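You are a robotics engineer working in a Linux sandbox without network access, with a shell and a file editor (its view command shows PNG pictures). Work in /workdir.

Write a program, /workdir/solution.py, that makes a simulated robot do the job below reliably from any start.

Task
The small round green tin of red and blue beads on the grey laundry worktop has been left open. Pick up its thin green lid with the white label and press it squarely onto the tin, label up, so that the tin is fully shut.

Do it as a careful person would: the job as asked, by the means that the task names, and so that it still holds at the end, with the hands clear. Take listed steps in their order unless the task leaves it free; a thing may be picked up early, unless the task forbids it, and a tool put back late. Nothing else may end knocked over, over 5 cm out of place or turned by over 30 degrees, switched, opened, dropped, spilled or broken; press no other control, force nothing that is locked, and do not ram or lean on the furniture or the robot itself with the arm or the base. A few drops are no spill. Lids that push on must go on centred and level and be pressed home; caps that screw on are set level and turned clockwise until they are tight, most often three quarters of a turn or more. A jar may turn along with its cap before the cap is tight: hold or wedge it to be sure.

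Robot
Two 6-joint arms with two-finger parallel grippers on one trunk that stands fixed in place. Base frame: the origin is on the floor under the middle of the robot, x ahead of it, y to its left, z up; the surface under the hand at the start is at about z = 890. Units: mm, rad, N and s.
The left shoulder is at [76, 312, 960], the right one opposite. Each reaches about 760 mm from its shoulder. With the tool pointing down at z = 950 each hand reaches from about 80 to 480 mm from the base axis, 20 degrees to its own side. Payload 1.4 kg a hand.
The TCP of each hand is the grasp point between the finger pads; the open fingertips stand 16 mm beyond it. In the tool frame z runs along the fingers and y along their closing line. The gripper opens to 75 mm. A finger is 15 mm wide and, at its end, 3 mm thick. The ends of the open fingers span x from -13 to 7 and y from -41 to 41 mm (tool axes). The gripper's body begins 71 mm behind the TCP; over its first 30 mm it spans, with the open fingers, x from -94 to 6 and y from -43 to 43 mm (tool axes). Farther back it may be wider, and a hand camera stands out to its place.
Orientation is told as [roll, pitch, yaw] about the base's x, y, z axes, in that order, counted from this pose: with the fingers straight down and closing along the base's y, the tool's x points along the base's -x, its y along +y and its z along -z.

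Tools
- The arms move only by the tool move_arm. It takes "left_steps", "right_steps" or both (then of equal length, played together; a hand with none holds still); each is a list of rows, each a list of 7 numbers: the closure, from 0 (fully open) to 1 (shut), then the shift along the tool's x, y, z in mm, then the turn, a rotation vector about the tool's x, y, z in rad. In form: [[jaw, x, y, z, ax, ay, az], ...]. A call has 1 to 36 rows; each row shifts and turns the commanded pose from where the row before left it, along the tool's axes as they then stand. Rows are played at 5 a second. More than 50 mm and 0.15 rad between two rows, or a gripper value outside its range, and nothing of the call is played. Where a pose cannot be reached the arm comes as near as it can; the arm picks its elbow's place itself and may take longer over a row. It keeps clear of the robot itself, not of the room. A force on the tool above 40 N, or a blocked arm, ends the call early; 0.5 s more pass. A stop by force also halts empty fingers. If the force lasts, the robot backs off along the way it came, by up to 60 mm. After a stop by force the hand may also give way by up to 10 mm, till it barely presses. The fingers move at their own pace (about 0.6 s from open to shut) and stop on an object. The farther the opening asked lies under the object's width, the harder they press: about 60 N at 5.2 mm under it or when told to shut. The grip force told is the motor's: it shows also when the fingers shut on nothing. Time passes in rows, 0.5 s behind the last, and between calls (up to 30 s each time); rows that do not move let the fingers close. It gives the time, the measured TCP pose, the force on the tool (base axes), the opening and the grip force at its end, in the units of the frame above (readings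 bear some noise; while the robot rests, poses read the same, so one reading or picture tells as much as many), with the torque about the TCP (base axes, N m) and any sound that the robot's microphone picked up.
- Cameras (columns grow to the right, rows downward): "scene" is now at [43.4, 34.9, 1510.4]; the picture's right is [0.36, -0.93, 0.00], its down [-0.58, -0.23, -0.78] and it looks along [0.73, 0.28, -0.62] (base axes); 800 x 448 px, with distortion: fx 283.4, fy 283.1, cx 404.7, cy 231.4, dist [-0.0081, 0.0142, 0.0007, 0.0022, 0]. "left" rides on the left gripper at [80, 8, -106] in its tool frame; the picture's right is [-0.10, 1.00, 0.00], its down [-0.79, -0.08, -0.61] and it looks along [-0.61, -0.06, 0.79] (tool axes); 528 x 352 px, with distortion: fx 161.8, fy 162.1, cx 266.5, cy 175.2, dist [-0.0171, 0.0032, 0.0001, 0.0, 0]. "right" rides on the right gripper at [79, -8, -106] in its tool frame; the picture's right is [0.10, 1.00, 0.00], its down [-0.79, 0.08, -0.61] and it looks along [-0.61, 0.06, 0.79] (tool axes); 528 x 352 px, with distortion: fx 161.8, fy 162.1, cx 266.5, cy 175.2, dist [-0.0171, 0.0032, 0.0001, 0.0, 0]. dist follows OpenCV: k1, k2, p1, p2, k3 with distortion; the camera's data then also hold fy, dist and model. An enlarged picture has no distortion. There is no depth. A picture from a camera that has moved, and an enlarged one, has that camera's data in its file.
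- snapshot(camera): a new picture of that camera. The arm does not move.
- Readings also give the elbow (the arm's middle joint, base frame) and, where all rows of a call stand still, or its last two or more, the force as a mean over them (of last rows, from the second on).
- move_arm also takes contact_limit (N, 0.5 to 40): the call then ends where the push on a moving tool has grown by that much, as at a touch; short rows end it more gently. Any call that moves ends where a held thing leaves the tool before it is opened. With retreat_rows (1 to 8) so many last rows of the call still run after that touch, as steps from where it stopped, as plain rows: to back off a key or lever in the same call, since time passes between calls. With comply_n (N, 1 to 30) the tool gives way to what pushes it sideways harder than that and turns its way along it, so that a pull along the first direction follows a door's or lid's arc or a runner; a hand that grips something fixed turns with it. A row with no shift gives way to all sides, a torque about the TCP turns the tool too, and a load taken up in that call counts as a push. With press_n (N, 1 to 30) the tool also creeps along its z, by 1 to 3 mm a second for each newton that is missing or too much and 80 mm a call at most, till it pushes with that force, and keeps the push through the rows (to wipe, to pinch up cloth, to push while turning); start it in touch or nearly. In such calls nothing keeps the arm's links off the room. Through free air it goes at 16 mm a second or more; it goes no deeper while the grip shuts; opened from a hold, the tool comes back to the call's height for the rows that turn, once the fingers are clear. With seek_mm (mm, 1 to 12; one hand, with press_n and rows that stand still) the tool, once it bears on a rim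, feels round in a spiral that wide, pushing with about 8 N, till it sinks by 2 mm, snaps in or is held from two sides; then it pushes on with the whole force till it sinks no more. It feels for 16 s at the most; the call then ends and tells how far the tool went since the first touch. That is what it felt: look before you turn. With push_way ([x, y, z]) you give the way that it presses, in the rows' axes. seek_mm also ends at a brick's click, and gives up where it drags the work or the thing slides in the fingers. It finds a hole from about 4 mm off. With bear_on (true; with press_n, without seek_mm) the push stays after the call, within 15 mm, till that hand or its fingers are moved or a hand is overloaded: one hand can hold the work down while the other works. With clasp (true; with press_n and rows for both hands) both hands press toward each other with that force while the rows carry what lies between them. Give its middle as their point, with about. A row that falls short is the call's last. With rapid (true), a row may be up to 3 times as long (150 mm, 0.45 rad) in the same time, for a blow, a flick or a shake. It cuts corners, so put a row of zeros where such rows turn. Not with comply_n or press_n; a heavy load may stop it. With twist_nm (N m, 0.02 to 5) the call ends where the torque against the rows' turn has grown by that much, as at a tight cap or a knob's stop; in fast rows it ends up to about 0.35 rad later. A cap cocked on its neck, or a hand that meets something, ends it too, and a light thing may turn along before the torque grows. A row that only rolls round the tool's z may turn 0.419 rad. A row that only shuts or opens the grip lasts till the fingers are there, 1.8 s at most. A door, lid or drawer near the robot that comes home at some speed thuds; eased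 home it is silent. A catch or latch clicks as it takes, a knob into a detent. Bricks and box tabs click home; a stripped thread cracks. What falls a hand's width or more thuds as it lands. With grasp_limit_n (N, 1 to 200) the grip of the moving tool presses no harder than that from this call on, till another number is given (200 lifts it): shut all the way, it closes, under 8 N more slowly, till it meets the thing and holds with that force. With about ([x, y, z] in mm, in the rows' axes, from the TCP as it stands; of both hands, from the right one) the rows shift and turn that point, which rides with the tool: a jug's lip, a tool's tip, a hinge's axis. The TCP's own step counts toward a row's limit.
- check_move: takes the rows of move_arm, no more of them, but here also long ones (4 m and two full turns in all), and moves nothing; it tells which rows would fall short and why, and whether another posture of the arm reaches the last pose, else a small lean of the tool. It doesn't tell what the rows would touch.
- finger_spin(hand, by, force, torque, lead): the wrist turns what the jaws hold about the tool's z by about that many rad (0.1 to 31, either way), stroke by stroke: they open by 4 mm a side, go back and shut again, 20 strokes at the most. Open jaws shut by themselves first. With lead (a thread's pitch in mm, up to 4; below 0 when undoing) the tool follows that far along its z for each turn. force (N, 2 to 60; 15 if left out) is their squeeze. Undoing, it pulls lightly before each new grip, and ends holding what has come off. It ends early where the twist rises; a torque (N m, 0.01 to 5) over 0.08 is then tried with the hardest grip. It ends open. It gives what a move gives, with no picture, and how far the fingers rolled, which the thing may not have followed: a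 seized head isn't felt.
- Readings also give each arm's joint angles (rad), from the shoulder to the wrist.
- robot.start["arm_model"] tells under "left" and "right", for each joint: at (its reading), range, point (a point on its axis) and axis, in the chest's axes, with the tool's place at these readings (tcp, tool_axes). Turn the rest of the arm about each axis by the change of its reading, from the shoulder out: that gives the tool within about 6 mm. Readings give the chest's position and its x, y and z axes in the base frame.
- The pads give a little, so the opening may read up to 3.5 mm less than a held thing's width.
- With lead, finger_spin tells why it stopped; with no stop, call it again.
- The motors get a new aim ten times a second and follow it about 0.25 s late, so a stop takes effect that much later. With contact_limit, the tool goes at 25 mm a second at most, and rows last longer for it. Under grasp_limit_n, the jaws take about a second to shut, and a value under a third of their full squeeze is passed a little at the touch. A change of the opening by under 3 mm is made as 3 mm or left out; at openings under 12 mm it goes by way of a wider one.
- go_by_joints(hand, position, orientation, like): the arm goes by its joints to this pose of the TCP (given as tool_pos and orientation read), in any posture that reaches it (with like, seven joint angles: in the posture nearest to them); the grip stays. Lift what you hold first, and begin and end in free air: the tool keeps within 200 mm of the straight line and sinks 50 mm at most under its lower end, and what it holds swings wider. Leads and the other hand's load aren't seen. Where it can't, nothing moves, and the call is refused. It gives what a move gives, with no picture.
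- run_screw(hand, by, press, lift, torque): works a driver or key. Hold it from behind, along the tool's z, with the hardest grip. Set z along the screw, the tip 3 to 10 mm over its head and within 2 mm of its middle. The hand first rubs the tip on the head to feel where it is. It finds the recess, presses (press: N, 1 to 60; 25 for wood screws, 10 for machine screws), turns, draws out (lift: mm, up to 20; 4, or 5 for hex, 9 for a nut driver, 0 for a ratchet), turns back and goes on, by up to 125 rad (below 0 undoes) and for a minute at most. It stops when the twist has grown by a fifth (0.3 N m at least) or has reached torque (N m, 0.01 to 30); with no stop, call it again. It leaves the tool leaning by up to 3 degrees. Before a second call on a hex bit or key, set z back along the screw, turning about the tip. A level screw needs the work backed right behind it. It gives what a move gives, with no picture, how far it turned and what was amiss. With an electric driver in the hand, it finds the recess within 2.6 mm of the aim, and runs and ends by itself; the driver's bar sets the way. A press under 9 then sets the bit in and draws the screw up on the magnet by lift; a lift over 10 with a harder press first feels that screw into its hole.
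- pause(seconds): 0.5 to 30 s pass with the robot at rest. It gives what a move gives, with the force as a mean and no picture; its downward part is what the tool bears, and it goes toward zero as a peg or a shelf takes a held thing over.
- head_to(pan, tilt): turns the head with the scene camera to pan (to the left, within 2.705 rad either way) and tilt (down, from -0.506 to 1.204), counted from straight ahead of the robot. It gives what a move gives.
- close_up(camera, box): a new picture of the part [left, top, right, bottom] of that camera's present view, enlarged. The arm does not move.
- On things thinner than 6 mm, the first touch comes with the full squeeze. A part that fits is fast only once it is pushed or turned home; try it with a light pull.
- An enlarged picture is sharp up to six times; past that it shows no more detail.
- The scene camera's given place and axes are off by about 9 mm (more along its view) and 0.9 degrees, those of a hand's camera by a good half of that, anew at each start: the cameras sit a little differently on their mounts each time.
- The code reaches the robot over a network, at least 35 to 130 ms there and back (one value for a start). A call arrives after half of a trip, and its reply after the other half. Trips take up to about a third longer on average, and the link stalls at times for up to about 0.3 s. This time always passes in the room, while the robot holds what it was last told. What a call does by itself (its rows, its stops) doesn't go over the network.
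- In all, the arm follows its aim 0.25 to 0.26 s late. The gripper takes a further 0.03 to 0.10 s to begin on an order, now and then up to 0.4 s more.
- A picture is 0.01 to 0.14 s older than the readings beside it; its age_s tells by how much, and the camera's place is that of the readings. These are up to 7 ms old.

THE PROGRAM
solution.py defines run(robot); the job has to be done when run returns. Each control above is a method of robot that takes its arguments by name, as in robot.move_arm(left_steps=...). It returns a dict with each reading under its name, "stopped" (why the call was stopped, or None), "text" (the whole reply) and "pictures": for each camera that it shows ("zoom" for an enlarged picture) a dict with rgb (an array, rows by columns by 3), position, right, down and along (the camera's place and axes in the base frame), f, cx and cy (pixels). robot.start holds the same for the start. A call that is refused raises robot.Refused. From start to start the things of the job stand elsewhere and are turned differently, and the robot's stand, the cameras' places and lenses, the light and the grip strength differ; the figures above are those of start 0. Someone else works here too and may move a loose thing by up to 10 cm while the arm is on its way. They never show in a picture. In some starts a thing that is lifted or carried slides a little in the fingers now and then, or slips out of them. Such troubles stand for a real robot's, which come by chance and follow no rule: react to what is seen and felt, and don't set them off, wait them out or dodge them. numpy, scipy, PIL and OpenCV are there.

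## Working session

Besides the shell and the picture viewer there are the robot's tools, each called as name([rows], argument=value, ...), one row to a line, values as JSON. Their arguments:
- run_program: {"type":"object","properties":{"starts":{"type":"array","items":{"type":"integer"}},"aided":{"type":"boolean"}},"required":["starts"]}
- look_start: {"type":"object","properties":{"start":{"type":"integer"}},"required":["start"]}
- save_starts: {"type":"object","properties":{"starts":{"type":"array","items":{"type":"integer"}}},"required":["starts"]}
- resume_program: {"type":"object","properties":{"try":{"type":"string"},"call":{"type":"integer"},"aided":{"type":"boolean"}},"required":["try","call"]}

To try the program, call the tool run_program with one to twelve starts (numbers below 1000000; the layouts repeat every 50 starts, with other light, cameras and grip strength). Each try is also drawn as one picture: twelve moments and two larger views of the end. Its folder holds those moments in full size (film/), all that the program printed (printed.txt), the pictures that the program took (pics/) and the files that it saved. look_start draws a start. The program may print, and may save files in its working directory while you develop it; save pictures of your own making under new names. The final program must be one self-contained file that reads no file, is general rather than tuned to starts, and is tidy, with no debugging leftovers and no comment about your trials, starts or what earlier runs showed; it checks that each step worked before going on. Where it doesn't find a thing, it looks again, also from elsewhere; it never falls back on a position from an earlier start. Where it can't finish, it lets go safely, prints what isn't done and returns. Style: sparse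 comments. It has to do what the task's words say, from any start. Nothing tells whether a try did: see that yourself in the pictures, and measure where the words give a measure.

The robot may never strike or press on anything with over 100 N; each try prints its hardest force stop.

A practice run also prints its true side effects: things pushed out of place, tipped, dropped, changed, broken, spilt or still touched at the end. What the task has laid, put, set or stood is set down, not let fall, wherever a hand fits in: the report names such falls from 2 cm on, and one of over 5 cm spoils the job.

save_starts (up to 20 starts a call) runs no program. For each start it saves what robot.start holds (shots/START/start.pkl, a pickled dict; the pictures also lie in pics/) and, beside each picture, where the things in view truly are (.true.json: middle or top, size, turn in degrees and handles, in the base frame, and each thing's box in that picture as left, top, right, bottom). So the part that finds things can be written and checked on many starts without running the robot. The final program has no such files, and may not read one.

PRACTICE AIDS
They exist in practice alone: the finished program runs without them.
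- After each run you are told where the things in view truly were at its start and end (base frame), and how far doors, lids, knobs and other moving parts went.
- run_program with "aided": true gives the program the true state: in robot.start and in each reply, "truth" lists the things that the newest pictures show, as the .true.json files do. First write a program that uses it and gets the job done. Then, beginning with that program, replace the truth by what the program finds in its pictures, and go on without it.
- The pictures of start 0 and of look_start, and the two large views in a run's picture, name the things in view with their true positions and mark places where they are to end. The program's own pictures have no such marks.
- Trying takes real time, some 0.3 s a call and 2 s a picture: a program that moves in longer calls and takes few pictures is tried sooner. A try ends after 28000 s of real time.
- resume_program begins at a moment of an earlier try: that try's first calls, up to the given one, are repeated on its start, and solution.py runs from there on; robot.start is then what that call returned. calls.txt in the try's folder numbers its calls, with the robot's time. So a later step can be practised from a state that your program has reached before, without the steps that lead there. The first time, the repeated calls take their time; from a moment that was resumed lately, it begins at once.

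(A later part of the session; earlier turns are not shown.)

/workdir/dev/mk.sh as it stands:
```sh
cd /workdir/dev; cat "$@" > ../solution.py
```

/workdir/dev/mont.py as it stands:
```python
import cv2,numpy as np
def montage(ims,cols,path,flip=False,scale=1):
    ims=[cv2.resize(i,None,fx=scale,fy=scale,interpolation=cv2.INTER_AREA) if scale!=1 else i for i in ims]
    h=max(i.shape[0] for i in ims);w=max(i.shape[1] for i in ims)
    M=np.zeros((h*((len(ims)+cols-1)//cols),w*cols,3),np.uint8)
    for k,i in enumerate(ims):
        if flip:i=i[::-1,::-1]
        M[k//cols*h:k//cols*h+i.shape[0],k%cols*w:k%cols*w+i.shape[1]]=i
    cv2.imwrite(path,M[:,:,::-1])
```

```bash
cd /workdir/dev; cat p2_arm.py
```

```text
def fingertip(view, expected, inward, down, aside):
    """The pixel of a fingertip near the expected one, or None.

    inward and down are one mm in pixels; aside is how far the finger stands from the camera sideways.
    """
    flare = 0.35 + 0.011 * aside
    outer, cap = ((-1.2 - flare, 1), (-1.2 - 8 * flare, 8)), ((-0.7, 0), (0.3, 0))
    inner, flank = ((1.65, 1.2), (2.65, 6)), ((3.05, 9), (2.9, 14))
    shade = np.log(cv2.GaussianBlur(view.light, (0, 0), 1.0) + 0.1)
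    slope = np.dstack([cv2.Sobel(shade, cv2.CV_32F, 1, 0), cv2.Sobel(shade, cv2.CV_32F, 0, 1)]) / 8
    score, sides = 0, []
    for side in (outer, inner, cap, flank):
        a, b = np.array(side) @ np.array([inward, down])
        points = np.linspace(a, b, 16)
        normal = unit((b - a)[::-1] * [1, -1])
        normal *= np.sign(normal @ (a - 8 * down))
        rising = np.pad(np.clip(slope @ normal, -0.05, 0.08), 150)
        for x, y in np.round(points).astype(int) + 150:
            score = score + rising[y:y + view.size[1], x:x + view.size[0]]
        sides.append((points, np.tile(normal, (16, 1))))
    rows, columns = np.indices(score.shape)
    score[np.hypot(columns - expected[0], rows - expected[1]) > 22 * np.linalg.norm(down)] = -np.inf
    tip = np.array(np.unravel_index(score.argmax(), score.shape)[::-1], float)
    for _ in range(2):
        shifts, agree = [], []
        for points, normals in sides[:3]:
            offset, contrast = view.sharp_edges(tip + points, normals, 3.0)
            lean, shift = stats.siegelslopes(offset)
            dark = view.profiles(view.light, tip + points, normals, [-3])[:, 0] < 0.5
            agree.append(np.mean(dark & (contrast > 10) & (abs(offset - shift - lean * np.arange(16)) < 0.8)))
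            shifts.append(shift + 8 * lean * (len(shifts) == 2))
        tip += np.linalg.lstsq(np.array([n[0] for _, n in sides[:3]]) * [[1], [1], [3]],
                               np.array(shifts) * [1, 1, 3], rcond=None)[0]
    return tip if min(agree) > 0.6 else None


# ---------------------------------------------------------------- moving

VERBOSE = False  # dbg
TOOL_DOWN = np.diag([-1.0, 1.0, -1.0])
JOINTS = [0, 1, 3, 4, 5, 6]
SHOULDER = np.eye(6)[1]
SLACK = np.array([0.004, 0.011, 0.007, 0.006, 0.006, 0.005])
STIFFNESS = np.array([80.0, 80.0, 80.0, 10.0, 10.0, 10.0])
TIP, TIP_SPAN = np.array([6.5, 0.0, 15.0]), 77.5
STRAIGHTEST = 0.56
PRESSES = (13, 19, 24, 29, 34, 39)


class Trouble(Exception):
    """A step that did not work."""


def leaning(pitch, yaw):
    """Fingers leaning forward by pitch, heading along yaw, closing level."""
    return turn(UP * yaw) @ turn([0, -pitch, 0]) @ TOOL_DOWN


def heading(yaw):
    return np.array([np.cos(yaw), np.sin(yaw), 0.0])


def tips_at(point, pitch, yaw):
    R = leaning(pitch, yaw)
    return Pose(R, point - R @ TIP)


class Link:
    """The robot's calls, with the newest readings and whether a snap has been heard."""

    def __init__(self, robot):
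        self.robot, self.readings, self.snapped = robot, dict(robot.start), False

    def call(self, name, **arguments):
        try:
            reply = getattr(self.robot, name)(**arguments)
        except self.robot.Refused as refusal:
            raise Trouble(f"{name} was refused: {refusal}")
        self.readings.update(reply)
        self.snapped |= any(line.startswith("heard") and "snap" in line for line in reply["text"].splitlines())
        for line in reply["text"].splitlines():  # dbg
            if name in ("move_arm", "pause", "go_by_joints") and not line.startswith(("left", "right", "chest", "head", "clock", "picture", "stops so far")): print("   #", self.readings["clock"], line[:200])  # dbg
        return reply

    def picture(self, camera, box=None):
        if box is None:
            return View(self.call("snapshot", camera=camera)["pictures"][camera])
        return View(self.call("close_up", camera=camera, box=box)["pictures"]["zoom"])


def box_around(pixels, room, size):
    """A box of the picture's shape that holds the pixels, enlarged by the factor room."""
    low, high = pixels.min(0), pixels.max(0)
    half = size / 2 * np.clip(room * ((high - low) / size).max(), 1 / 6, 1)
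    middle = np.clip((low + high) / 2, half, size - half)
    return [int(round(x)) for x in (*(middle - half), *(middle + half))]


class Arm:
    """One arm. Its poses are the readings, corrected for the tilt that its camera has seen."""

    def __init__(self, link, side):
        self.link, self.side = link, side
        start = link.robot.start
        model = start["arm_model"][side]
        chest = Pose(np.array(start["chest axes"], float).T, np.array(start["chest position"]))
        self.q0 = np.array(model["at"])[JOINTS]
        self.low, self.high = np.array(model["range"])[JOINTS].T
        self.low[2] = 0.3
        self.points = apply(chest, np.array(model["point"])[JOINTS])
        self.axes = unit(np.array(model["axis"])[JOINTS]) @ chest.R.T
        self.tool0 = chain(chest, Pose(turn(rotvec(np.array(model["tool_axes"]).T)), np.array(model["tcp"])))
        self.tilt = np.eye(3)
        self.jaw = 0.0
        self.aim = self.reading()
        self.lag_up, self.lag_down = SLACK.copy(), -SLACK
        self.wide = View(start["pictures"][side])
        self.mount = self.told_mount = chain(inverse(self.reading()), self.wide.camera)
        self.mounts, self.calibrated = [], False

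    def read(self, name):
        return np.array(self.link.readings[f"{self.side}_{name}"])

    def reading(self):
        return Pose(Rotation.from_euler("xyz", self.read("orientation")).as_matrix() @ TOOL_DOWN,
                    self.read("tool_pos"))

    def pose(self):
        reading = self.reading()
        return Pose(reading.R @ self.tilt, reading.p)

    def camera(self):
        return chain(self.pose(), self.mount)

    def bearing(self, point):
        return np.arctan2(*(point - self.points[0])[1::-1])

    def distance(self, point):
        return np.hypot(*(point - self.points[0])[:2])

    def forward(self, q):
        """The tool's pose at these joint angles, and its Jacobian."""
        link, axes, points = Pose(np.eye(3), np.zeros(3)), [], []
        for axis, point, change in zip(self.axes, self.points, q - self.q0):
            axes.append(link.R @ axis)
            points.append(apply(link, point))
            R = turn(axis * change)
            link = chain(link, Pose(R, point - R @ point))
        tool = chain(link, self.tool0)
        return tool, np.c_[np.cross(axes, tool.p - np.array(points)), axes].T

    def solve(self, pose):
        """Joint angles for a pose as read, and how far they miss it."""
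        q = self.read("joint angles")[JOINTS]
        weight = np.array([1, 1, 1, 200, 200, 200.0])
        for _ in range(30):
            tool, J = self.forward(q)
            miss = np.r_[pose.p - tool.p, rotvec(pose.R @ tool.R.T)] * weight
            if np.linalg.norm(miss) < 0.01:
                break
            J = J * weight[:, None]
            step = np.linalg.solve(J.T @ J + 10 * np.eye(6), J.T @ miss)
            q = np.clip(q + step / max(1, abs(step).max() / 0.3), self.low, self.high)
        return q, np.linalg.norm(miss)

    def joints(self):
        return self.solve(self.reading())[0]

    def joints_for(self, pose):
        """Joint angles for the pose, or None where it would take too straight an elbow."""
        q, miss = self.solve(Pose(pose.R @ self.tilt.T, pose.p))
        return q if miss < 3 and q[2] > STRAIGHTEST else None

    def velocities(self, point):
        """How each joint moves a point of the tool."""
        J = self.forward(self.joints())[1]
        return J[:3] + np.cross(J[3:].T, self.pose().R @ point).T

    def play(self, aims, **options):
        """Send commanded poses, one a row."""
        for first in range(0, len(aims), 36):
            rows = []
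            for pose in aims[first:first + 36]:
                step, self.aim = chain(inverse(self.aim), pose), pose
                rows.append([float(x) for x in (self.jaw, *step.p, *rotvec(step.R))])
            try:
                stopped = self.link.call("move_arm", **{f"{self.side}_steps": rows}, **options)["stopped"]
            except Trouble as refusal:
                stopped = refusal
            if stopped:
                self.reset_aim()
                raise Trouble(f"the {self.side} arm did not finish a move ({stopped})")

    def reset_aim(self):
        """Make the command known again, where the arm stands, after the robot has changed it."""
        self.aim = self.reading()
        with suppress(Trouble):
            self.link.call("go_by_joints", hand=self.side, position=self.read("tool_pos").tolist(),
                           orientation=self.read("orientation").tolist(), like=self.read("joint angles").tolist())

    def glide(self, q, speed=20.0, **options):
        """Take the command along a straight line to these joint angles, starting and ending gently."""
        start, aim = self.aim, self.forward(q)[0]
        shift, spin = aim.p - start.p, rotvec(aim.R @ start.R.T)
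        rows = int(np.ceil(1.6 * max(np.linalg.norm(shift) / speed, np.linalg.norm(spin) / 0.1, 0.1)))
        shares = (1 - np.cos(np.pi * np.arange(1, rows + 1) / rows)) / 2
        self.play([Pose(turn(spin * s) @ start.R, start.p + shift * s) for s in shares], **options)

    def rest(self):
        for _ in range(6):
            before = self.read("tool_pos")
            self.link.call("pause", seconds=0.5)
            if np.linalg.norm(self.read("tool_pos") - before) < 0.5:
                return

    def grip(self, jaw, **options):
        self.jaw = jaw
        self.play([self.aim], **options)

    def neutral(self):
        """The command under which no joint pulls either way."""
        return self.joints() + (self.lag_up + self.lag_down) / 2

    def step(self, change, speed=20.0):
        """Move the joints through free air, each led by the lag that its friction has shown."""
        before, start = self.joints(), self.reading()
        lead = np.sign(change) * (self.lag_up - self.lag_down) / 2
        aim = self.neutral() + change + lead
        self.glide(aim, speed)
        if np.linalg.norm(self.reading().p - start.p) > 6:
            self.rest()
        after = self.joints()
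        lag = aim - after
        if VERBOSE: print("      step want", (change * 1000).round().astype(int), "got", ((after - before) * 1000).round().astype(int), "lag", (lag * 1000).round().astype(int), "q", after[1:4].round(2), "mid", ((self.lag_up + self.lag_down) * 500).round().astype(int), "half", ((self.lag_up - self.lag_down) * 500).round().astype(int))  # dbg
        stuck = (after - before) * np.sign(change) < 0.3 * abs(change)
        for lags, way in ((self.lag_up, 1), (self.lag_down, -1)):
            shown = np.where(stuck, lags + way * 0.2 * SLACK, 0.4 * lags + 0.6 * lag)
            lags[:] = np.where(change * way > 0, np.clip(shown, -4 * SLACK, 4 * SLACK), lags)
        self.lag_up = np.maximum(self.lag_up, self.lag_down + 0.5 * SLACK)

    def go(self, pose, above=0.0, within=5.0, rounds=2, speed=20.0):
        """Go to the pose, or so many mm above it on the shoulder's arc."""
        goal = self.joints_for(pose)
        if goal is None:
            raise Trouble(f"a pose is out of the {self.side} arm's reach")
        goal = goal - SHOULDER * above / self.distance(pose.p)
        for _ in range(rounds):
            gap = chain(inverse(self.reading()), self.forward(goal)[0])
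            if np.linalg.norm(gap.p) < within and np.linalg.norm(rotvec(gap.R)) < 0.02:
                return
            change = goal - self.joints()
            self.step(change * (abs(change) > 0.002), speed)

    def lift(self, by):
        """Raise the hand by the shoulder alone."""
        goal = self.pose().p[2] + by
        for _ in range(3):
            left = goal - self.pose().p[2]
            if left > 0.15 * abs(by) + 3:
                self.step(SHOULDER * left / self.velocities(TIP)[2, 1])

    def hover(self, goal, point, height, travel, tolerance):
        """Whether the shoulder alone would now bring the tool down on the goal; if not, make one move to that end.

        Small moves end at the given height above the goal, long ones go at the travel height.
        """
        target, J = apply(goal, point), self.velocities(point)
        gap = target - apply(self.pose(), point)
        landing = self.forward(self.joints() + SHOULDER * gap[2] / J[2, 1])[0]
        landing = Pose(landing.R @ self.tilt, landing.p)
        miss = np.linalg.norm((target - apply(landing, point))[:2])
        askew = np.linalg.norm(rotvec(landing.R @ goal.R.T))
        print("    hover", (turn(-UP * self.bearing(target)) @ (target - apply(landing, point)))[:2].round(1), "h", round(-gap[2], 1), "askew", np.degrees(askew).round(1), "sh", round(find.share, 2), "elbow", self.joints()[2].round(2))  # dbg
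        if miss < tolerance and askew < 0.035 and 3 < -gap[2] < height + 10:
            return True
        if miss > 25:
            self.lift(gap[2] + travel)
            self.go(goal, travel, rounds=1)
        elif -gap[2] < 3:
            self.lift(gap[2] + height)
        elif miss > 5 or askew > 0.03 or -gap[2] > height + 10:
            self.go(goal, height + 3, within=2, rounds=1)
        else:
            change = np.linalg.solve(J[:, :3], gap) + SHOULDER[:3] * height / J[2, 1]
            self.step(np.r_[change * (abs(change) > [0.0007, 0.006, 0.0018]), 0, 0, 0])
        return False

    def sink(self, point, depth):
        """Lower the point by the shoulder alone; friction keeps the other joints where they are."""
        command = self.neutral() + SHOULDER * ((self.lag_up - self.lag_down) / 2 - depth / self.velocities(point)[2, 1])
        self.glide(command, 8)
        return command

    def press(self, point):
        """Press the point straight down, harder by steps, till something snaps; then ease off.

        The joints are soft, so the command has to run far ahead in each of them for the hand to keep its pose.
        """
        neutral, per_newton = self.neutral(), -self.velocities(point)[2] / 1000 / STIFFNESS
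        self.link.snapped = False
        with suppress(Trouble):
            self.glide(neutral + 6 * per_newton, 8)
            for newtons in PRESSES:
                self.glide(neutral + newtons * per_newton, 10, press_n=min(newtons - 4, 30),
                           push_way=(-UP @ self.aim.R).tolist())
                print("      press", newtons, self.read("wrist_force"), "dq", ((self.joints() - neutral) * 1000).round().astype(int))  # dbg
                if self.link.snapped:
                    break
            self.glide(neutral + 4 * per_newton, 25, press_n=3, push_way=(-UP @ self.aim.R).tolist())
            print("      eased", self.read("wrist_force"), "dq", ((self.joints() - neutral) * 1000).round().astype(int))  # dbg
            self.reset_aim()
        return self.link.snapped

    def calibrate(self):
        """Measure from the open fingertips where the camera really sits, till two pictures agree."""
        mount = self.told_mount
        tips = apply(inverse(mount), TIP + np.outer([-0.5, 0.5], [0, TIP_SPAN, 0]))
        view = self.link.picture(self.side, box_around(self.wide.project(tips) + [0, 8], 1.7, self.wide.size))
        expected = view.project(tips)
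        across = (expected[1] - expected[0]) / TIP_SPAN
        found = [fingertip(view, pixel, -side * across, across[::-1] * [-1, 1], TIP_SPAN / 2 - side * mount.p[1])
                 for pixel, side in zip(expected, (-1, 1))]
        if any(tip is None for tip in found):
            print("  mount: no tips")  # dbg
            return
        rays = unit(view.ray(found))
        normal = unit(np.cross(*rays))
        closing = unit(mount.R[1] - normal * (normal @ mount.R[1]))
        depths = np.linalg.lstsq(np.c_[-rays[0], rays[1]], closing * TIP_SPAN, rcond=None)[0]
        R = mount.R @ aligning(closing, mount.R[1])
        p = TIP - R @ (depths @ rays) / 2
        print("  mount", np.round(p - mount.p, 1), np.degrees(angle(closing, mount.R[1])).round(2))  # dbg
        if angle(closing, mount.R[1]) < 0.04 and np.linalg.norm(p - mount.p) < 25:
            self.mount = Pose(R, p)
            self.calibrated = any(np.linalg.norm(p - earlier) < 1.2 for earlier in self.mounts)
            self.mounts.append(p)

    def view_of(self, room=1.35, **things):
        """A close-up of the lid, the tin or both, as they are expected to lie."""
        points = np.vstack([apply(chain(inverse(self.camera()), pose), BODIES[kind]) for kind, pose in things.items()])
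        points[:, 2] = np.maximum(points[:, 2], 20)
        return self.link.picture(self.side, box_around(self.wide.project(points), room, self.wide.size))

    def measure(self, view, kind, near=None, cover=None):
        camera = self.camera()
        near, cover = (pose and chain(inverse(camera), pose) for pose in (near, cover))
        seen = find(view, kind, near.R[:, 2] if near else camera.R.T @ UP, near, cover)
        return seen and chain(camera, seen)

    def look(self, kind, near, cover=None):
        return self.measure(self.view_of(1.6, **{kind: near}), kind, near, cover)

    def search(self, kind, cover=None):
        """Find the lid or the tin anywhere in the hand camera's view."""
        for outline in OUTLINES[kind](self.link.picture(self.side))[:3]:
            box = box_around(outline, 3.0 if kind == "lid" else 2.4, self.wide.size)
            seen = self.measure(self.link.picture(self.side, box), kind, None, cover)
            if seen:
                return seen
        return None

    def level_by(self, thing, *others):
        """Correct the tool's tilt so that the thing lies level; returns the corrected poses."""
        before = self.pose()
        tilt = self.reading().R.T @ aligning(thing.R[:, 2], UP) @ before.R
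        if np.linalg.norm(rotvec(tilt)) < 0.16:
            self.tilt = tilt
        change = chain(self.pose(), inverse(before))
        return [pose and chain(change, pose) for pose in (thing, *others)]
```

```bash
cd /workdir/dev; cat p3_job.py
```

```text
# ---------------------------------------------------------------- the job

PITCHES = np.radians(np.arange(28, 48.1))
LEANS = np.radians(np.arange(0, 7.1, 0.5))
GRIP_N = 35
GRIP_AHEAD = 1.5
CARRY = 36.0
HEAD_POSES = ((0.0, 0.85), (0.5, 0.8), (-0.5, 0.8), (0.0, 0.55))
VIEWPOINTS = ((90, 0, 85), (70, 25, 70), (120, -40, 70), (100, 60, 110), (150, 0, 130))


def level(point):
    return Pose(np.eye(3), np.array(point, float))


def beneath(lid):
    """Where the tin is if the lid sits on it."""
    return Pose(lid.R, lid.p - (LID_H + 1.2) * lid.R[:, 2])


def seated(lid, tin, eye):
    """Whether the lid sits squarely on the tin. Depth is the least certain, so it counts least."""
    miss, ray = tin.p - beneath(lid).p, unit(tin.p - eye)
    print("   seated? along", round(miss @ ray, 1), "side", round(miss @ unit(np.cross(UP, ray)), 1), "w", round(miss @ np.cross(ray, unit(np.cross(UP, ray))), 1), "tilt", np.degrees(angle(lid.R[:, 2], tin.R[:, 2])).round(1), round(find.share, 2))  # dbg
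    return (abs(miss @ ray) < 8 and np.linalg.norm(np.cross(miss, ray)) < 1.8
            and angle(lid.R[:, 2], tin.R[:, 2]) < 0.07)


def least_pitch(arm, point, yaw, pitches):
    """The steepest hand that reaches the point with its elbow still bent, or None."""
    for pitch in pitches:
        q = arm.joints_for(tips_at(point + GRIP_AHEAD * heading(yaw), pitch, yaw))
        if q is not None and q[2] > np.interp(pitch, [0.6, 0.85], [0.78, 0.66]):
            return pitch
    return None


def crowding(lid, tin, pitch, yaw):
    """By how much the tin stands in the way of the fingers, or of the camera and its view."""
    ahead, aside, _ = turn(-UP * yaw) @ (tin.p - lid.p)
    if np.hypot(ahead, aside) < LID_R:
        return 0.0
    fingers = np.hypot(ahead - np.clip(ahead, -25, 12), abs(aside) - 38) - TIN_R
    behind = np.hypot(ahead - np.clip(ahead, -150 if pitch > 0.63 else -80, -60), aside) - TIN_R
    return 3 * max(0, 16 - fingers) + (2 if pitch > 0.63 else 0.4) * max(0, 36 - behind)


def plan(arm, lid, tin):
    """Cost, pitch and yaw of the arm's best grasp of the lid. The same pitch has to reach the tin."""
    at_tin = least_pitch(arm, tin.p, arm.bearing(tin.p), np.r_[PITCHES, PITCHES[-1] + LEANS])
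    options = [(np.inf, None, None)]
    for swing in np.radians(np.arange(-40, 41, 10)):
        yaw = arm.bearing(lid.p) + swing
        at_lid = least_pitch(arm, lid.p, yaw, PITCHES)
        if at_lid is not None:
            pitch = max(at_lid, at_tin or PITCHES[6])
            cost = 100 * pitch + 20 * abs(swing) + crowding(lid, tin, pitch, yaw) + 200 * (at_tin is None)
            options.append((cost + 0.02 * arm.distance(tin.p), min(pitch, PITCHES[-1]), yaw))
    return min(options, key=lambda option: option[0])


class Job:
    def __init__(self, robot):
        self.link = Link(robot)
        self.arms = [Arm(self.link, side) for side in ("left", "right")]
        self.arm = None
        self.scene = None
        self.tin = None
        self.origin = None
        self.held = None
        self.fastened = False

    def spot_from_head(self, kinds):
        """Rough places of the things, from the scene camera."""
        found = {}
        for pan, tilt in HEAD_POSES:
            self.link.call("head_to", pan=pan, tilt=tilt)
            view = self.link.picture("scene")
            if not self.held:
                self.scene = view if (pan, tilt) == HEAD_POSES[0] else self.scene
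            for kind in set(kinds) - set(found):
                top = TABLE_Z - BODIES[kind][-1, 2]
                for outline in OUTLINES[kind](view)[:4]:
                    ray = view.camera.R @ view.ray((outline.min(0) + outline.max(0)) / 2)
                    point = view.camera.p + ray * (top - view.camera.p[2]) / min(ray[2], -1e-3)
                    if min(arm.distance(point) for arm in self.arms) > 800:
                        continue
                    zoom = self.link.picture("scene", box_around(outline, 3.0, view.size))
                    if find(zoom, kind, zoom.camera.R.T @ UP) or len(OUTLINES[kind](zoom)) == 1:
                        found[kind] = level(point)
                        print("  scene", kind, point.round(), round(find.share, 2))  # dbg
                        break
            if len(found) == len(kinds):
                break
        return [found.get(kind) for kind in kinds]

    def survey(self):
        """Rough places of the lid and the tin; a tin that doesn't show may be under the lid."""
        lid, tin = self.spot_from_head(("lid", "tin"))
        for arm in self.arms:
            if not (lid and tin):
                self.park(arm)
                lid, tin = lid or arm.search("lid"), tin or arm.search("tin")
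        if not (lid and tin):
            again = self.spot_from_head(("lid", "tin"))
            lid, tin = lid or again[0], tin or again[1]
        if not lid:
            raise Trouble("the lid, label up, is nowhere to be seen")
        return lid, tin or beneath(lid)

    def rise(self, arm):
        arm.lift(TABLE_Z + 100 - arm.pose().p[2])

    def park(self, arm):
        self.rise(arm)
        yaw = 0.1 if arm.side == "left" else -0.1
        point = arm.points[0] + 300 * heading(yaw)
        arm.go(tips_at(np.r_[point[:2], TABLE_Z + 150], 0.3, yaw), within=30, speed=35)

    def inspect(self, lid, tin):
        """Measure both things with the hand's camera, and the camera by the fingertips."""
        arm = self.arm
        self.rise(arm)
        yaw, seen = arm.bearing(lid.p), None
        for k, (back, aside, height) in enumerate(VIEWPOINTS):
            back += max(0, arm.distance(lid.p) - 530)
            point = lid.p + turn(UP * yaw) @ [-back, aside, height]
            arm.go(tips_at(point, 0.25, yaw), within=15, rounds=1, speed=35)
            if not arm.calibrated:
                arm.calibrate()
            if arm.calibrated or k >= 3:
                seen = arm.search("lid")
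                if seen:
                    seen, = arm.level_by(seen)
                    self.tin = arm.search("tin") or arm.look("tin", beneath(seen), seen)
                    if self.tin:
                        return seen
        if not seen:
            raise Trouble("the hand's camera doesn't find the lid")
        self.tin = self.spot_from_head(("tin",))[0]
        if not self.tin:
            raise Trouble("the tin is nowhere to be seen")
        return seen

    def reach_for(self, lid):
        """Bring the open fingertips just above the lid's sides."""
        arm = self.arm
        planned = None
        for k in range(18):
            if planned is None:
                _, pitch, yaw = plan(arm, lid, self.tin)
                if pitch is None:
                    raise Trouble(f"the lid is out of the {arm.side} arm's reach")
                print("  plan", arm.side, np.degrees([pitch, yaw - arm.bearing(lid.p)]).round(), "lid", lid.p.round(), "tin", self.tin.p.round())  # dbg
                planned = lid.p
                arm.go(tips_at(lid.p - 10 * heading(yaw), pitch - 0.04, yaw), CARRY + 4, speed=25)
            lid = arm.look("lid", lid) or arm.search("lid")
            if not lid:
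                raise Trouble("the lid went out of sight")
            lid, = arm.level_by(lid)
            if np.linalg.norm((lid.p - planned)[:2]) > 25:
                arm.lift(lid.p[2] + CARRY - apply(arm.pose(), TIP)[2])
                self.tin, planned = arm.search("tin") or self.tin, None
                continue
            goal = tips_at(lid.p + GRIP_AHEAD * heading(yaw) - (LID_H + 1) * UP, pitch, yaw)
            if arm.hover(goal, TIP, 15, CARRY + 4, 1.5 + 0.1 * k):
                return lid
        raise Trouble("the fingers could not be lined up with the lid")

    def pick(self, lid):
        arm = self.arm
        lid = self.reach_for(lid)
        arm.grip(0.11)
        depth = (lid.p - apply(arm.pose(), TIP))[2]
        command = arm.sink(TIP, LID_H + 3 - depth)
        for _ in range(5):
            expected, lid = lid, arm.look("lid", lid)
            if not lid or np.linalg.norm((lid.p - expected.p)[:2]) > 8:
                raise Trouble("the lid is not between the fingers")
            before, depth = depth, (lid.p - apply(arm.pose(), TIP)) @ lid.R[:, 2]
            print("   down", self.where(lid), "F", arm.read("wrist_force"))  # dbg
            if depth > LID_H + 0.5 or LID_H - 1.5 < depth < before + 0.2:
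                break
            command = command + 0.006 * SHOULDER
            arm.glide(command, 8)
        self.origin = lid.p
        self.held = chain(inverse(arm.pose()), lid)
        arm.grip(1.0, grasp_limit_n=GRIP_N)
        self.check_hold()
        self.lift_to_carry()
        self.check_hold()

    def where(self, lid):  # dbg
        tool = self.arm.pose(); M = turn(-UP * np.arctan2(-tool.R[0, 1], tool.R[1, 1]))  # dbg
        return f"tip-lid {(M @ (apply(tool, TIP) - lid.p)).round(1)} n {np.degrees(M @ lid.R[:, 2])[:2].round(1)} z {lid.p[2]:.1f} sh {find.share:.2f} w {self.arm.read('grip_width')} {self.arm.read('grasp_force')}"  # dbg

    def holding(self):
        return self.arm.jaw == 1 and abs(self.arm.read("grip_width") - 2 * LID_R) < 12

    def check_hold(self, view=None):
        """Measure how the lid sits in the fingers."""
        arm = self.arm
        if not self.holding():
            raise Trouble("the lid is not in the fingers")
        near = self.held_lid()
        lid = (view and arm.measure(view, "lid", near)) or arm.look("lid", near)
        if not lid:
            raise Trouble("the held lid can't be seen")
        held = chain(inverse(arm.pose()), lid)
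        if view is None or np.linalg.norm(held.p - self.held.p) > 0.5: print("   hold", self.where(lid))  # dbg
        self.held = held
        tip = apply(inverse(self.held), TIP)
        if np.linalg.norm(tip[:2]) > 11 or tip[2] > -3:
            raise Trouble("the lid sits badly in the fingers")
        return lid

    def held_lid(self):
        return chain(self.arm.pose(), self.held)

    def lid_at(self, point):
        """The tool's pose that holds the lid's top at the point: level, or nearly so at the end of the reach."""
        normal, yaw = self.held.R[:, 2], self.arm.bearing(point)
        flat = leaning(np.arctan2(-normal[0], -normal[2]), yaw)
        flat = aligning(flat @ normal, UP) @ flat
        for lean in LEANS:
            R = turn(np.cross(heading(yaw), UP) * lean) @ flat
            pose = Pose(R, point - R @ self.held.p)
            q = self.arm.joints_for(pose)
            if q is not None and q[2] > STRAIGHTEST + 0.05:
                break
        return pose

    def lift_to_carry(self):
        """Raise the lid above the tin and whatever else stands about, and no higher."""
        self.arm.lift(self.tin.p[2] - TIN_H + CARRY + LID_H - self.held_lid().p[2])

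    def carry_to(self, point, **options):
        self.lift_to_carry()
        self.arm.go(self.lid_at(np.r_[point[:2], self.tin.p[2] + LID_H]), CARRY - TIN_H, **options)

    def see_both(self):
        """Measure the held lid and the tin below it; a tin that has been moved is sought anew."""
        arm = self.arm
        for away in (None, (0, 0), (-50, 50), (-50, -50)):
            if away:
                self.carry_to(self.tin.p + turn(UP * arm.bearing(self.tin.p)) @ (*away, 0))
            view = arm.view_of(lid=self.held_lid(), tin=self.tin)
            lid = self.check_hold(view)
            tin = arm.measure(view, "tin", self.tin, lid) or arm.search("tin", lid)
            if tin:
                self.tin, = arm.level_by(tin)
                return
            print("   tin not seen", round(find.share, 2))  # dbg
        raise Trouble("the tin went out of sight")

    def align(self, ahead):
        """Bring the lid just above the tin, so that it will come down centred."""
        arm = self.arm
        for k in range(24):
            self.see_both()
            goal = self.lid_at(self.tin.p + (LID_H + 2) * UP + ahead * heading(arm.bearing(self.tin.p)))
            if arm.hover(goal, self.held.p, 11, CARRY - TIN_H - 2, 0.7 + 0.03 * k):
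                print("   lean", np.degrees(angle(goal.R @ self.held.R[:, 2], UP)).round(1), "pitch", np.degrees(angle(goal.R[:, 2], -UP)).round(1), "tin", self.tin.p.round())  # dbg
                return
        raise Trouble("the lid could not be lined up with the tin")

    def sits_on_tin(self, lid):
        tin = self.arm.look("tin", beneath(lid), lid)
        if not tin: print("   seated? no tin", round(find.share, 2))  # dbg
        return bool(tin) and seated(lid, tin, self.arm.camera().p)

    def lower_onto(self, z):
        self.arm.sink(self.held.p, self.held_lid().p[2] - LID_H - z + 2)
        self.arm.rest()

    def let_go(self):
        self.arm.grip(0.0)
        self.held = None
        self.arm.lift(22)

    def put_on(self):
        """Set the lid on the tin and press it home. Without a snap, a light pull tells whether it holds."""
        arm = self.arm
        self.carry_to(self.tin.p)
        for ahead in (0, 0, -1.2, 1.2):
            self.align(ahead)
            self.lower_onto(self.tin.p[2])
            self.sits_on_tin(self.check_hold())  # dbg
            if not arm.press(self.held.p):
                arm.lift(14)
                if not self.sits_on_tin(self.check_hold()):
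                    continue
                self.lower_onto(self.tin.p[2] - 3)
            self.fastened = True
            lid = self.held_lid()
            self.let_go()
            lid = arm.look("lid", lid)
            return bool(lid) and self.sits_on_tin(lid)
        raise Trouble("the lid did not snap home")

    def free_spot(self):
        """A bare place near where the lid lay, as close as may be to the hand that is nearest the tin."""
        taker = min(self.arms, key=lambda arm: arm.distance(self.tin.p))
        light = cv2.GaussianBlur(np.log(self.scene.light + 0.1), (0, 0), 1.0)
        edges = np.hypot(*np.gradient(light))
        edges[filled(self.scene, self.scene.project(apply(inverse(self.scene.camera), self.origin + ring(65, 0))))] = 0

        def cost(point):
            patch = filled(self.scene, self.scene.project(apply(inverse(self.scene.camera), point + ring(60, 0))))
            if not patch.any() or self.arm.joints_for(self.lid_at(point + TIN_H * UP)) is None:
                return np.inf
            return (max(taker.distance(point), 560) + 0.2 * np.linalg.norm(point - self.origin)
                    + 4 * max(0, 120 - np.linalg.norm((point - self.tin.p)[:2])) + 3000 * max(0, edges[patch].max() - 0.04))

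        offsets = [np.array([x, y, 0.0]) for x in range(-90, 1, 30) for y in range(-120, 121, 30)]
        return min((self.origin + offset for offset in offsets), key=cost)

    def set_down(self):
        arm = self.arm
        table = self.tin.p[2] - TIN_H
        if self.held_lid().p[2] > table + LID_H + 8:
            spot = self.free_spot()
            print("  set down at", spot.round())  # dbg
            self.carry_to(spot)
            arm.go(self.lid_at(np.r_[spot[:2], table + LID_H]), 12, within=4)
            self.lower_onto(table - 5)
        self.let_go()

    def clear(self):
        """Put down what the hand holds and take it out of the way."""
        for _ in range(3):
            try:
                if self.arm and self.holding():
                    self.set_down()
                if self.arm:
                    self.rise(self.arm)
                    self.arm.grip(0.0)
                    self.park(self.arm)
                self.arm = self.held = None
                return
            except Trouble as trouble:
                print(f"While clearing away: {trouble}.")

    def attempt(self):
        """One go at the whole job; true if the tin is then shut."""
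        lid, tin = self.survey()
        self.arm = min(self.arms, key=lambda arm: plan(arm, lid, tin)[0])
        lid = self.inspect(lid, tin)
        if (self.fastened or self.link.snapped) and self.sits_on_tin(lid):
            return True
        self.pick(lid)
        return self.put_on()


def run(robot):
    job = Job(robot)
    for _ in range(2):
        try:
            shut = job.attempt()
        except Trouble as trouble:
            shut = False
            print(f"Starting over: {trouble}.")
        job.clear()
        if shut:
            print("The lid has snapped home and the tin is shut.")
            print(" " * 2000 + ".")  # dbg
            return
    print("Not done: the lid could not be pressed home on the tin.")
    print(" " * 2000 + ".")  # dbg
```

```bash
cd /workdir/dev; cat x8.py; cat log.sh; cat sp.py; cat lib.py; ls ../runs | tail -8; ls ../runs/023_start4; ls ../runs/023_start4/pics | head -20
```

```text
def run(robot):
    job = Job(robot); arm = job.arms[1]
    yaw = -0.1
    base = arm.points[0] * [1, 1, 0] + [0, 0, 925]
    r, pitch = 640, np.radians(47)
    arm.go(tips_at(base + r * heading(yaw), pitch, yaw), 20, speed=30)
    rng = np.random.default_rng(1)
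    def state():
        p = apply(arm.pose(), TIP) - arm.points[0]
        return np.array([np.linalg.norm(p), p[2]])
    rho0, z0 = state()
    plain = arm.glide
    def by_joints(q, speed=0):
        arm.aim = arm.forward(q)[0]
        arm.link.call("go_by_joints", hand=arm.side, position=arm.aim.p.tolist(), orientation=Rotation.from_matrix(arm.aim.R @ TOOL_DOWN).as_euler("xyz").tolist(), like=np.insert(q, 2, 0).tolist())
    def trailing(q, speed=0):
        plain(q); arm.play([arm.aim] * 5)
    for mode, g in (("joints", by_joints), ("trail", trailing)):
        print(mode); arm.glide = g
        for k in range(18):
            want = rng.uniform(0.7, 3) * (np.sign(rho0 - state()[0]) if abs(rho0 - state()[0]) > 1 else rng.choice([-1, 1]))
            s0, q0, J = state(), arm.joints(), arm.velocities(TIP)
            gap = want * heading(yaw) + (z0 - s0[1]) * UP
            change = np.linalg.solve(J[:, :3], gap)
            change = np.r_[change * (abs(change) > [0.0007, 0.006, 0.0018]), 0, 0, 0]
            t0 = arm.link.readings["clock"]
            arm.step(change)
            s1 = state(); q1 = arm.joints(); t1 = arm.link.readings["clock"]
            arm.link.call("pause", seconds=0.5)
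            print(f" want {want:.1f} err {s1[0]-s0[0]-want:.1f} z {s1[1]-z0:.1f} later {(state()-s1).round(1)} t {t1-t0:.1f}", (change[1:4] * 1000).round().astype(int), ((q1 - q0)[1:4] * 1000).round().astype(int), "lag", ((arm.solve(arm.aim)[0] - q1)[1:4] * 1000).round().astype(int))
    arm.glide = by_joints
    for dz in (-15, 15, -15, 15, -15, 15):
        q0 = arm.joints(); t0 = arm.link.readings["clock"]
        arm.step(SHOULDER * dz / -640); print("vert", dz, ((arm.joints() - q0) * 1000).round().astype(int), round(arm.link.readings["clock"] - t0, 1))
    arm.glide = plain
    for dz in (-15, 15, -15, 15, -15, 15):
        q0 = arm.joints()
        arm.step(SHOULDER * dz / -640, 8); print("vert plain", dz, ((arm.joints() - q0) * 1000).round().astype(int))
    print(" " * 2000 + ".")
for d in /workdir/runs/$1_start${2:-*}; do echo "== $(basename $d)"; grep -v '^___\|^          ' $d/printed.txt | cut -c1-170; done
from lib import *
ims=[]
for a in sys.argv[1:]:
    run,ns=a.split(':')
    for n in ns.split(','):
        f=glob.glob(f'../runs/{run}/pics/{int(n):03d}_*.png')[0];v=View(loadpic(f))
        ims.append((np.clip(v.rgb/255,0,1)**0.7*255).astype('uint8'))
montage(ims,3,'../pics/a.png',flip=True,scale=1)
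import sys,glob,pickle,json
from mont import *
sys.path.insert(0,'/workdir')
import solution as S
from solution import *
class Rb: pass
def jobfor(s):
    r=Rb();r.start=pickle.load(open(f'/workdir/shots/{s}/start.pkl','rb'));return Job(r)
def truth(s):
    t={x['name']:x for x in json.load(open(f'/workdir/shots/{s}/pics/000_scene.true.json'))['things']}
    return t
def loadpic(path):
    d=json.load(open(path[:-4]+'.json'));d['rgb']=cv2.imread(path)[:,:,::-1].copy();return d
def overlay(v,items):
    im=np.clip(v.rgb,0,255).astype('uint8').copy()
    for kind,pose in items:
        if pose is None: continue
        for b in ([S.LABEL_CORNERS,S.BODIES['lid']] if kind=='lid' else [S.BEADS,S.BODIES['tin']]):
            P,n=S.silhouette(v,pose,b,6)
            for x,y in np.round(v.project(S.apply(pose,P))).astype(int):
                if 0<=x<im.shape[1] and 0<=y<im.shape[0]: im[y,x]=(255,255,0)
    return im
020_start4
021_start4
022_start4
023_start13
023_start4
023_start6
024_start4
025_start4
calls.txt
film
film.png
pics
printed.txt
solution.py
000_left.json
000_left.png
000_right.json
000_right.png
000_scene.json
000_scene.png
002_scene.json
002_scene.png
003_zoom.json
003_zoom.png
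004_zoom.json
004_zoom.png
008_zoom.json
008_zoom.png
011_zoom.json
011_zoom.png
012_right.json
012_right.png
013_zoom.json
013_zoom.png
```

```bash
cd /workdir/dev; cat x6.py x7.py | head -80; sh log.sh 023 4; sh log.sh 023 6
```

```text
def run(robot):
    global VERBOSE
    VERBOSE = False
    job = Job(robot); arm = job.arms[1]
    yaw = 0.45; pitch = np.radians(45)
    base = arm.points[0] * [1, 1, 0] + [0, 0, 945]
    arm.go(tips_at(base + 590 * heading(yaw) , pitch, yaw), speed=30)
    def show(tag):
        r = arm.reading(); qa = arm.solve(arm.aim)[0]
        print(tag, "aim r", round(arm.distance(arm.aim.p), 1), "dr", round(arm.distance(r.p) - arm.distance(arm.aim.p), 1), "dz", round(r.p[2] - arm.aim.p[2], 1), "real", (arm.read("joint angles")[[1, 3, 4]] * 1000).astype(int), "mine-real", ((arm.joints()[1:4] - arm.read("joint angles")[[1, 3, 4]]) * 1000).round().astype(int), "lag", ((qa - arm.joints())[1:4] * 1000).round().astype(int))
    show("start")
    for d in [6] * 3 + [3] * 8 + [-3] * 6:
        arm.play([Pose(arm.aim.R, arm.aim.p + d * heading(yaw))]); arm.rest(); show(d)
    for d in [5, 5, -5, -5, -5, 5]:
        arm.play([Pose(arm.aim.R, arm.aim.p + d * UP)]); arm.rest(); show(f"z{d}")
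    for d in [0, 0]:
        arm.play([arm.aim] * 5); arm.rest(); show(f"still")
    v = arm.aim.R.T @ heading(yaw) * 4
    print(robot.check_move(right_steps=[[0, *map(float, v), 0, 0, 0]] * 10)["text"])
    print(" " * 2000 + ".")

def run(robot):
    global VERBOSE
    VERBOSE = False
    job = Job(robot); arm = job.arms[1]
    yaw = -0.1
    base = arm.points[0] * [1, 1, 0] + [0, 0, 925]
    arm.grip(1.0, grasp_limit_n=30)
    for mode in ("press_n", "tilt.3", "tilt.5", "press_z", "fast"):
        r, pitch = 625, np.radians(45)
        arm.go(tips_at(base + r * heading(yaw) , pitch, yaw), speed=30)
        arm.glide(arm.sinking(TIP, 45), 8); arm.rest()
        neutral = arm.neutral()
        way = -UP + (float(mode[4:]) if mode.startswith("tilt") else 0) * heading(yaw)
        per = way @ arm.velocities(TIP) / 1000 / STIFFNESS
        p0 = arm.reading().p
        print(mode, "per N", (per * 1000).round(1), p0)
        try:
            if mode.startswith("tilt"):
                for n in range(9, 50, 4):
                    arm.glide(neutral + n * per, 8); arm.rest()
                    print(n, arm.read("wrist_force"), "off", (arm.aim.p - arm.reading().p).round(), np.degrees(np.linalg.norm(rotvec(arm.aim.R @ arm.reading().R.T))).round(1), "dq", ((neutral + n * per - arm.joints())[1:4] * 1000).round().astype(int), (arm.reading().p - p0).round(1))
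            elif mode == "fast":
                arm.glide(neutral + 9 * per, 8); arm.rest()
                arm.play([arm.forward(neutral + n * per)[0] for n in np.arange(14, 35, 5)])
                print("through", arm.read("wrist_force"), (arm.reading().p - p0).round(1)); arm.rest()
                print("through", arm.read("wrist_force"), (arm.reading().p - p0).round(1))
            else:
                for k in range(4):
                    w = arm.aim.R.T @ (-UP + (0.35 if mode == "press_z" else 0) * heading(yaw))
                    rep = job.link.call("move_arm", right_steps=[[1, 0, 0, 0, 0, 0, 0]] * 20, press_n=30, push_way=[float(x) for x in w])
                    print(k, rep["clock"], arm.read("wrist_force"), arm.read("moment"), (arm.reading().p - p0).round(1), rep["stopped"])
                    if rep["stopped"]: raise Trouble("stop")
        except Trouble as t:
            print(arm.read("wrist_force"), arm.reading().p - p0)
        r0 = arm.reading()
        rep = job.link.call("go_by_joints", hand="right", position=[float(x) for x in arm.read("tool_pos") + 30 * UP - 20 * heading(yaw)], orientation=[float(x) for x in arm.read("orientation")], like=[float(x) for x in arm.read("joint angles")])
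        arm.aim = Pose(r0.R, r0.p + 30 * UP - 20 * heading(yaw))
        print("resync", (arm.reading().p - arm.aim.p).round(1), np.degrees(rotvec(arm.reading().R @ r0.R.T)).round(2), rep["clock"])
    print(" " * 2000 + ".")
== 023_start4
  scene tin [604. -13. 908.] 0.92
  scene lid [452.  52. 895.] 0.91
  mount [-2.4  6.4  8.2] 0.23
  mount [-2.4  6.4  8.2] 0.26
  plan right [47.  0.] lid [466.  65. 903.] tin [630.   2. 909.]
    hover [16.8 -1.8] h 45.8 askew 3.7 sh 0.92 elbow 1.57
    hover [2.3 3.8] h 15.8 askew 0.5 sh 0.85 elbow 1.58
    hover [-2.4  3.9] h 16.4 askew 0.6 sh 0.88 elbow 1.56
    hover [-0.1 -0.1] h 13.1 askew 0.9 sh 0.85 elbow 1.56
   down tip-lid [-0.7  0.3 -4.5] n [0.1 0. ] z 897.6 sh 0.71 w 67.0 0.0 F [-3.1 -3.6  2.9]
   down tip-lid [-0.6  0.3 -4.5] n [0.1 0. ] z 897.4 sh 0.73 w 67.0 0.1 F [-4.5 -4.3  2.5]
   hold tip-lid [-1.8 -0.  -3.8] n [0.  0.1] z 897.1 sh 0.62 w 57.4 32.2
   hold tip-lid [-1.7 -0.  -3.8] n [-3.4  0.2] z 930.6 sh 0.52 w 57.4 32.8
    hover [1.9 3.3] h 16.5 askew 0.3 sh 0.81 elbow 0.78
    hover [-0.3  3.3] h 16.7 askew 0.6 sh 0.81 elbow 0.79
Starting over: the held lid can't be seen.
  set down at [468.  70. 897.]
  scene tin [605. -13. 908.] 0.9
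  scene lid [452.  55. 895.] 0.91
  plan right [47.  0.] lid [466.  68. 903.] tin [627.   3. 911.]
    hover [15.9 -1.4] h 44.1 askew 3.3 sh 0.94 elbow 1.57
    hover [-0.5  1. ] h 19.3 askew 0.1 sh 0.88 elbow 1.56
   down tip-lid [ 4.7 -1.1 -4.7] n [0.2 0. ] z 897.2 sh 0.73 w 65.9 0.0 F [-5.2 -4.9  0.1]
   down tip-lid [ 4.7 -1.1 -4.6] n [ 0.2 -0. ] z 897.2 sh 0.72 w 65.9 0.1 F [-2.  -1.4  2.9]
   hold tip-lid [ 4.8  0.1 -4.7] n [0.1 0.1] z 897.3 sh 0.71 w 57.4 35.2
   hold tip-lid [ 4.3  0.  -4.3] n [-3.7  0.2] z 931.9 sh 0.56 w 57.4 34.8
    hover [2.7 2.2] h 18.9 askew 0.5 sh 0.83 elbow 0.74
    hover [-1.5  2.9] h 13.5 askew 0.5 sh 0.8 elbow 0.7
   tin not seen 0.45
    hover [2.2 0.5] h 12.5 askew 0.4 sh 0.76 elbow 0.73
    hover [1.7 0.5] h 15.7 askew 0.6 sh 0.79 elbow 0.72
    hover [0.1 0.7] h 11.5 askew 0.3 sh 0.78 elbow 0.7
   lean 0.0 pitch 47.4 tin [627.   7. 909.]
   hold tip-lid [ 4.9  0.2 -4.7] n [ 0.1 -0.2] z 917.2 sh 0.54 w 57.4 35.3
   seated? along 4.0 side 1.4 w -2.6 tilt 1.1 0.68
   # 114.0 stopped in row 11 (right hand): the arm was blocked; the commanded pose is now the measured one
   hold tip-lid [ 4.3  0.  -4.5] n [-1.2 -0.1] z 927.2 sh 0.51 w 57.4 35.2
   seated? along -1.4 side 1.2 w -11.4 tilt 1.1 0.79
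    hover [-3.   1.2] h 10.0 askew 0.2 sh 0.8 elbow 0.68
    hover [0.2 1. ] h 14.4 askew 0.4 sh 0.77 elbow 0.71
    hover [1.2 1.2] h 15.0 askew 0.7 sh 0.82 elbow 0.7
    hover [-0.5  1.3] h 11.5 askew 0.8 sh 0.77 elbow 0.66
    hover [2.5 1.2] h 4.4 askew 1.0 sh 0.58 elbow 0.69
Starting over: the held lid can't be seen.
  set down at [469.  71. 897.]
Not done: the lid could not be pressed home on the tin.
== 023_start6
  scene lid [508.  29. 895.] 0.91
  scene tin [639.  25. 908.] 0.91
  mount [ 3.2 -4.2  1.7] 0.58
  mount [ 3.2 -4.2  1.7] 0.57
  plan left [46.  0.] lid [509.  15. 905.] tin [638.  -0. 914.]
    hover [16.1  2.6] h 36.5 askew 3.9 sh 0.9 elbow 1.69
    hover [-5.3 -0. ] h 21.2 askew 0.5 sh 0.9 elbow 1.66
    hover [ 1.  -2.2] h 12.7 askew 0.5 sh 0.89 elbow 1.68
    hover [ 0.1 -1.2] h 14.2 askew 0.4 sh 0.9 elbow 1.68
   down tip-lid [ 2.7  0.8 -4.5] n [0.1 0.2] z 906.2 sh 0.78 w 67.0 0.2 F [-5.8  3.5  0.9]
   down tip-lid [ 2.7  0.8 -4.5] n [0.1 0.2] z 906.2 sh 0.77 w 67.0 0.0 F [-2.6  0.9  2.6]
   hold tip-lid [ 2.9 -0.  -4.5] n [0.1 0. ] z 906.4 sh 0.68 w 58.5 33.8
   hold tip-lid [ 3.  -0.  -4.3] n [-3.3  0. ] z 938.9 sh 0.71 w 58.5 33.9
    hover [ 1.9 15.5] h 11.1 askew 1.7 sh 0.81 elbow 0.71
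    hover [ 1.2 -1.4] h 13.1 askew 0.3 sh 0.82 elbow 0.67
    hover [-2.  -1.1] h 11.7 askew 0.5 sh 0.82 elbow 0.65
    hover [ 2.9 -1.2] h 3.3 askew 0.7 sh 0.6 elbow 0.69
    hover [-1.1  0.2] h 20.3 askew 0.4 sh 0.89 elbow 0.66
    hover [0.5 0.2] h 5.0 askew 0.4 sh 0.75 elbow 0.67
   lean 0.0 pitch 46.0 tin [646.  11. 920.]
   hold tip-lid [ 2.7 -0.  -4.5] n [-0.2 -0.3] z 927.9 sh 0.66 w 58.5 33.7
   seated? along 3.7 side 0.5 w -2.3 tilt 1.1 0.71
   # 62.3 stopped in row 11 (left hand): the arm was blocked; the commanded pose is now the measured one
   hold tip-lid [ 3.   0.  -4.5] n [-1. -0.] z 938.9 sh 0.56 w 58.5 34.0
   seated? along 4.1 side -0.1 w -9.9 tilt 0.7 0.73
    hover [ 1.4 -0.1] h 9.8 askew 0.1 sh 0.79 elbow 0.7
Starting over: the held lid can't be seen.
  set down at [514.  15. 906.]
  scene lid [509.  28. 895.] 0.91
  scene tin [645.  23. 908.] 0.9
  plan left [47.  0.] lid [510.  11. 905.] tin [644.  -3. 914.]
    hover [15.9  5.1] h 36.7 askew 3.8 sh 0.91 elbow 1.7
    hover [1.3 2.1] h 14.6 askew 0.3 sh 0.89 elbow 1.7
    hover [0.5 0.5] h 15.4 askew 0.3 sh 0.89 elbow 1.7
   down tip-lid [ 3.1 -0.4 -4.9] n [0.2 0.1] z 906.7 sh 0.71 w 66.0 0.1 F [-3.   2.5  0.6]
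   down tip-lid [ 3.1 -0.4 -4.9] n [0.1 0.1] z 906.4 sh 0.66 w 66.0 0.1 F [-5.1  3.   2.4]
   hold tip-lid [-1.2 -0.3 -4.8] n [-0.   0.8] z 907.1 sh 0.58 w 57.5 34.3
   hold tip-lid [-1.1 -0.2 -4.8] n [-3.   0.6] z 935.2 sh 0.67 w 57.5 34.5
    hover [-0.7 16.6] h 13.0 askew 1.9 sh 0.86 elbow 0.76
    hover [-0.2  1.3] h 14.3 askew 0.2 sh 0.84 elbow 0.71
    hover [1.6 0.8] h 6.9 askew 0.3 sh 0.7 elbow 0.73
    hover [-1.3  0.4] h 20.6 askew 0.2 sh 0.87 elbow 0.71
Starting over: the held lid can't be seen.
  set down at [516.  14. 906.]
   # 131.7 heard: snap
Not done: the lid could not be pressed home on the tin.
```

```bash
cd /workdir/dev; sh mk.sh p1_vision.py p2_arm.py p3_job.py; cat ../runs/023_start4/calls.txt | cut -c1-150 | sed -n 1,140p | awk '{print $1,$2,$3,$4,$5,$6}' | paste - - - | cut -c1-220
```

```text
1 1.4 s head_to  	2 1.5 s snapshot  	3 1.7 s close_up  
4 2.1 s close_up  	5 6.7 s move_arm  	6 7.8 s pause  
7 7.8 s close_up  	8 8.9 s move_arm  	9 10.0 s pause  
10 10.0 s close_up  	11 10.2 s snapshot  	12 10.2 s close_up  
13 10.4 s snapshot  	14 10.5 s close_up  	15 13.6 s move_arm  
16 14.7 s pause  	17 15.7 s pause  	18 15.8 s close_up  
19 17.2 s move_arm  	20 18.3 s pause  	21 18.3 s close_up  
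22 19.4 s move_arm  	23 19.4 s close_up  	24 20.3 s move_arm  
25 20.3 s close_up  	26 21.4 s move_arm  	27 22.8 s move_arm  
28 22.8 s close_up  	29 23.7 s move_arm  	30 23.7 s close_up  
31 25.0 s move_arm  	32 25.0 s close_up  	33 26.7 s move_arm  
34 27.8 s pause  	35 27.8 s close_up  	36 31.3 s move_arm  
37 32.3 s pause  	38 32.4 s close_up  	39 33.4 s move_arm  
40 33.4 s close_up  	41 34.6 s move_arm  	42 35.7 s pause  
43 35.7 s close_up  	44 36.0 s close_up  	45 37.7 s move_arm  
46 38.8 s pause  	47 42.1 s move_arm  	48 43.2 s pause  
49 44.6 s move_arm  	50 45.6 s pause  	51 46.8 s move_arm  
52 47.8 s pause  	53 48.9 s pause  	54 50.3 s move_arm  
55 51.6 s move_arm  	56 52.7 s pause  	57 54.2 s move_arm  
58 55.3 s pause  	59 56.1 s move_arm  	60 60.6 s move_arm  
61 61.7 s pause  	62 62.5 s move_arm  	63 63.5 s pause  
64 64.5 s head_to  	65 64.6 s snapshot  	66 64.8 s close_up  
67 65.2 s close_up  	68 69.9 s move_arm  	69 71.0 s pause  
70 71.0 s snapshot  	71 71.1 s close_up  	72 71.3 s snapshot  
73 71.4 s close_up  	74 72.4 s move_arm  	75 73.5 s pause  
76 73.5 s snapshot  	77 73.6 s close_up  	78 73.8 s snapshot  
79 73.8 s close_up  	80 77.1 s move_arm  	81 78.1 s pause  
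82 78.9 s move_arm  	83 79.0 s close_up  	84 80.5 s move_arm  
85 81.5 s pause  	86 81.6 s close_up  	87 83.2 s move_arm  
88 85.0 s move_arm  	89 85.0 s close_up  	90 85.9 s move_arm  
91 85.9 s close_up  	92 87.2 s move_arm  	93 87.3 s close_up  
94 89.0 s move_arm  	95 90.0 s pause  	96 90.1 s close_up  
97 93.5 s move_arm  	98 94.6 s pause  	99 94.6 s close_up  
100 94.8 s close_up  	101 95.7 s move_arm  	102 96.8 s pause  
103 96.8 s close_up  	104 97.0 s close_up  	105 97.9 s move_arm  
106 99.0 s pause  	107 100.0 s pause  	108 100.1 s close_up  
109 100.5 s snapshot  	110 101.5 s move_arm  	111 102.5 s pause  
112 102.6 s close_up  	113 103.8 s move_arm  	114 103.9 s close_up  
115 104.0 s close_up  	116 105.0 s move_arm  	117 105.1 s close_up  
118 106.7 s move_arm  	119 107.7 s pause  	120 107.8 s close_up  
121 108.0 s close_up  	122 110.8 s move_arm  	123 114.0 s move_arm  
124 114.8 s go_by_joints  	125 115.8 s move_arm  	126 116.8 s pause  
127 117.9 s pause  	128 118.6 s move_arm  	129 118.7 s close_up  
130 118.8 s close_up  	131 119.2 s close_up  	132 119.3 s close_up  
133 120.3 s move_arm  	134 120.3 s close_up  	135 120.5 s close_up  
136 121.6 s move_arm  	137 121.6 s close_up  	138 121.8 s close_up  
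139 123.1 s move_arm  	140 123.1 s close_up  	
```

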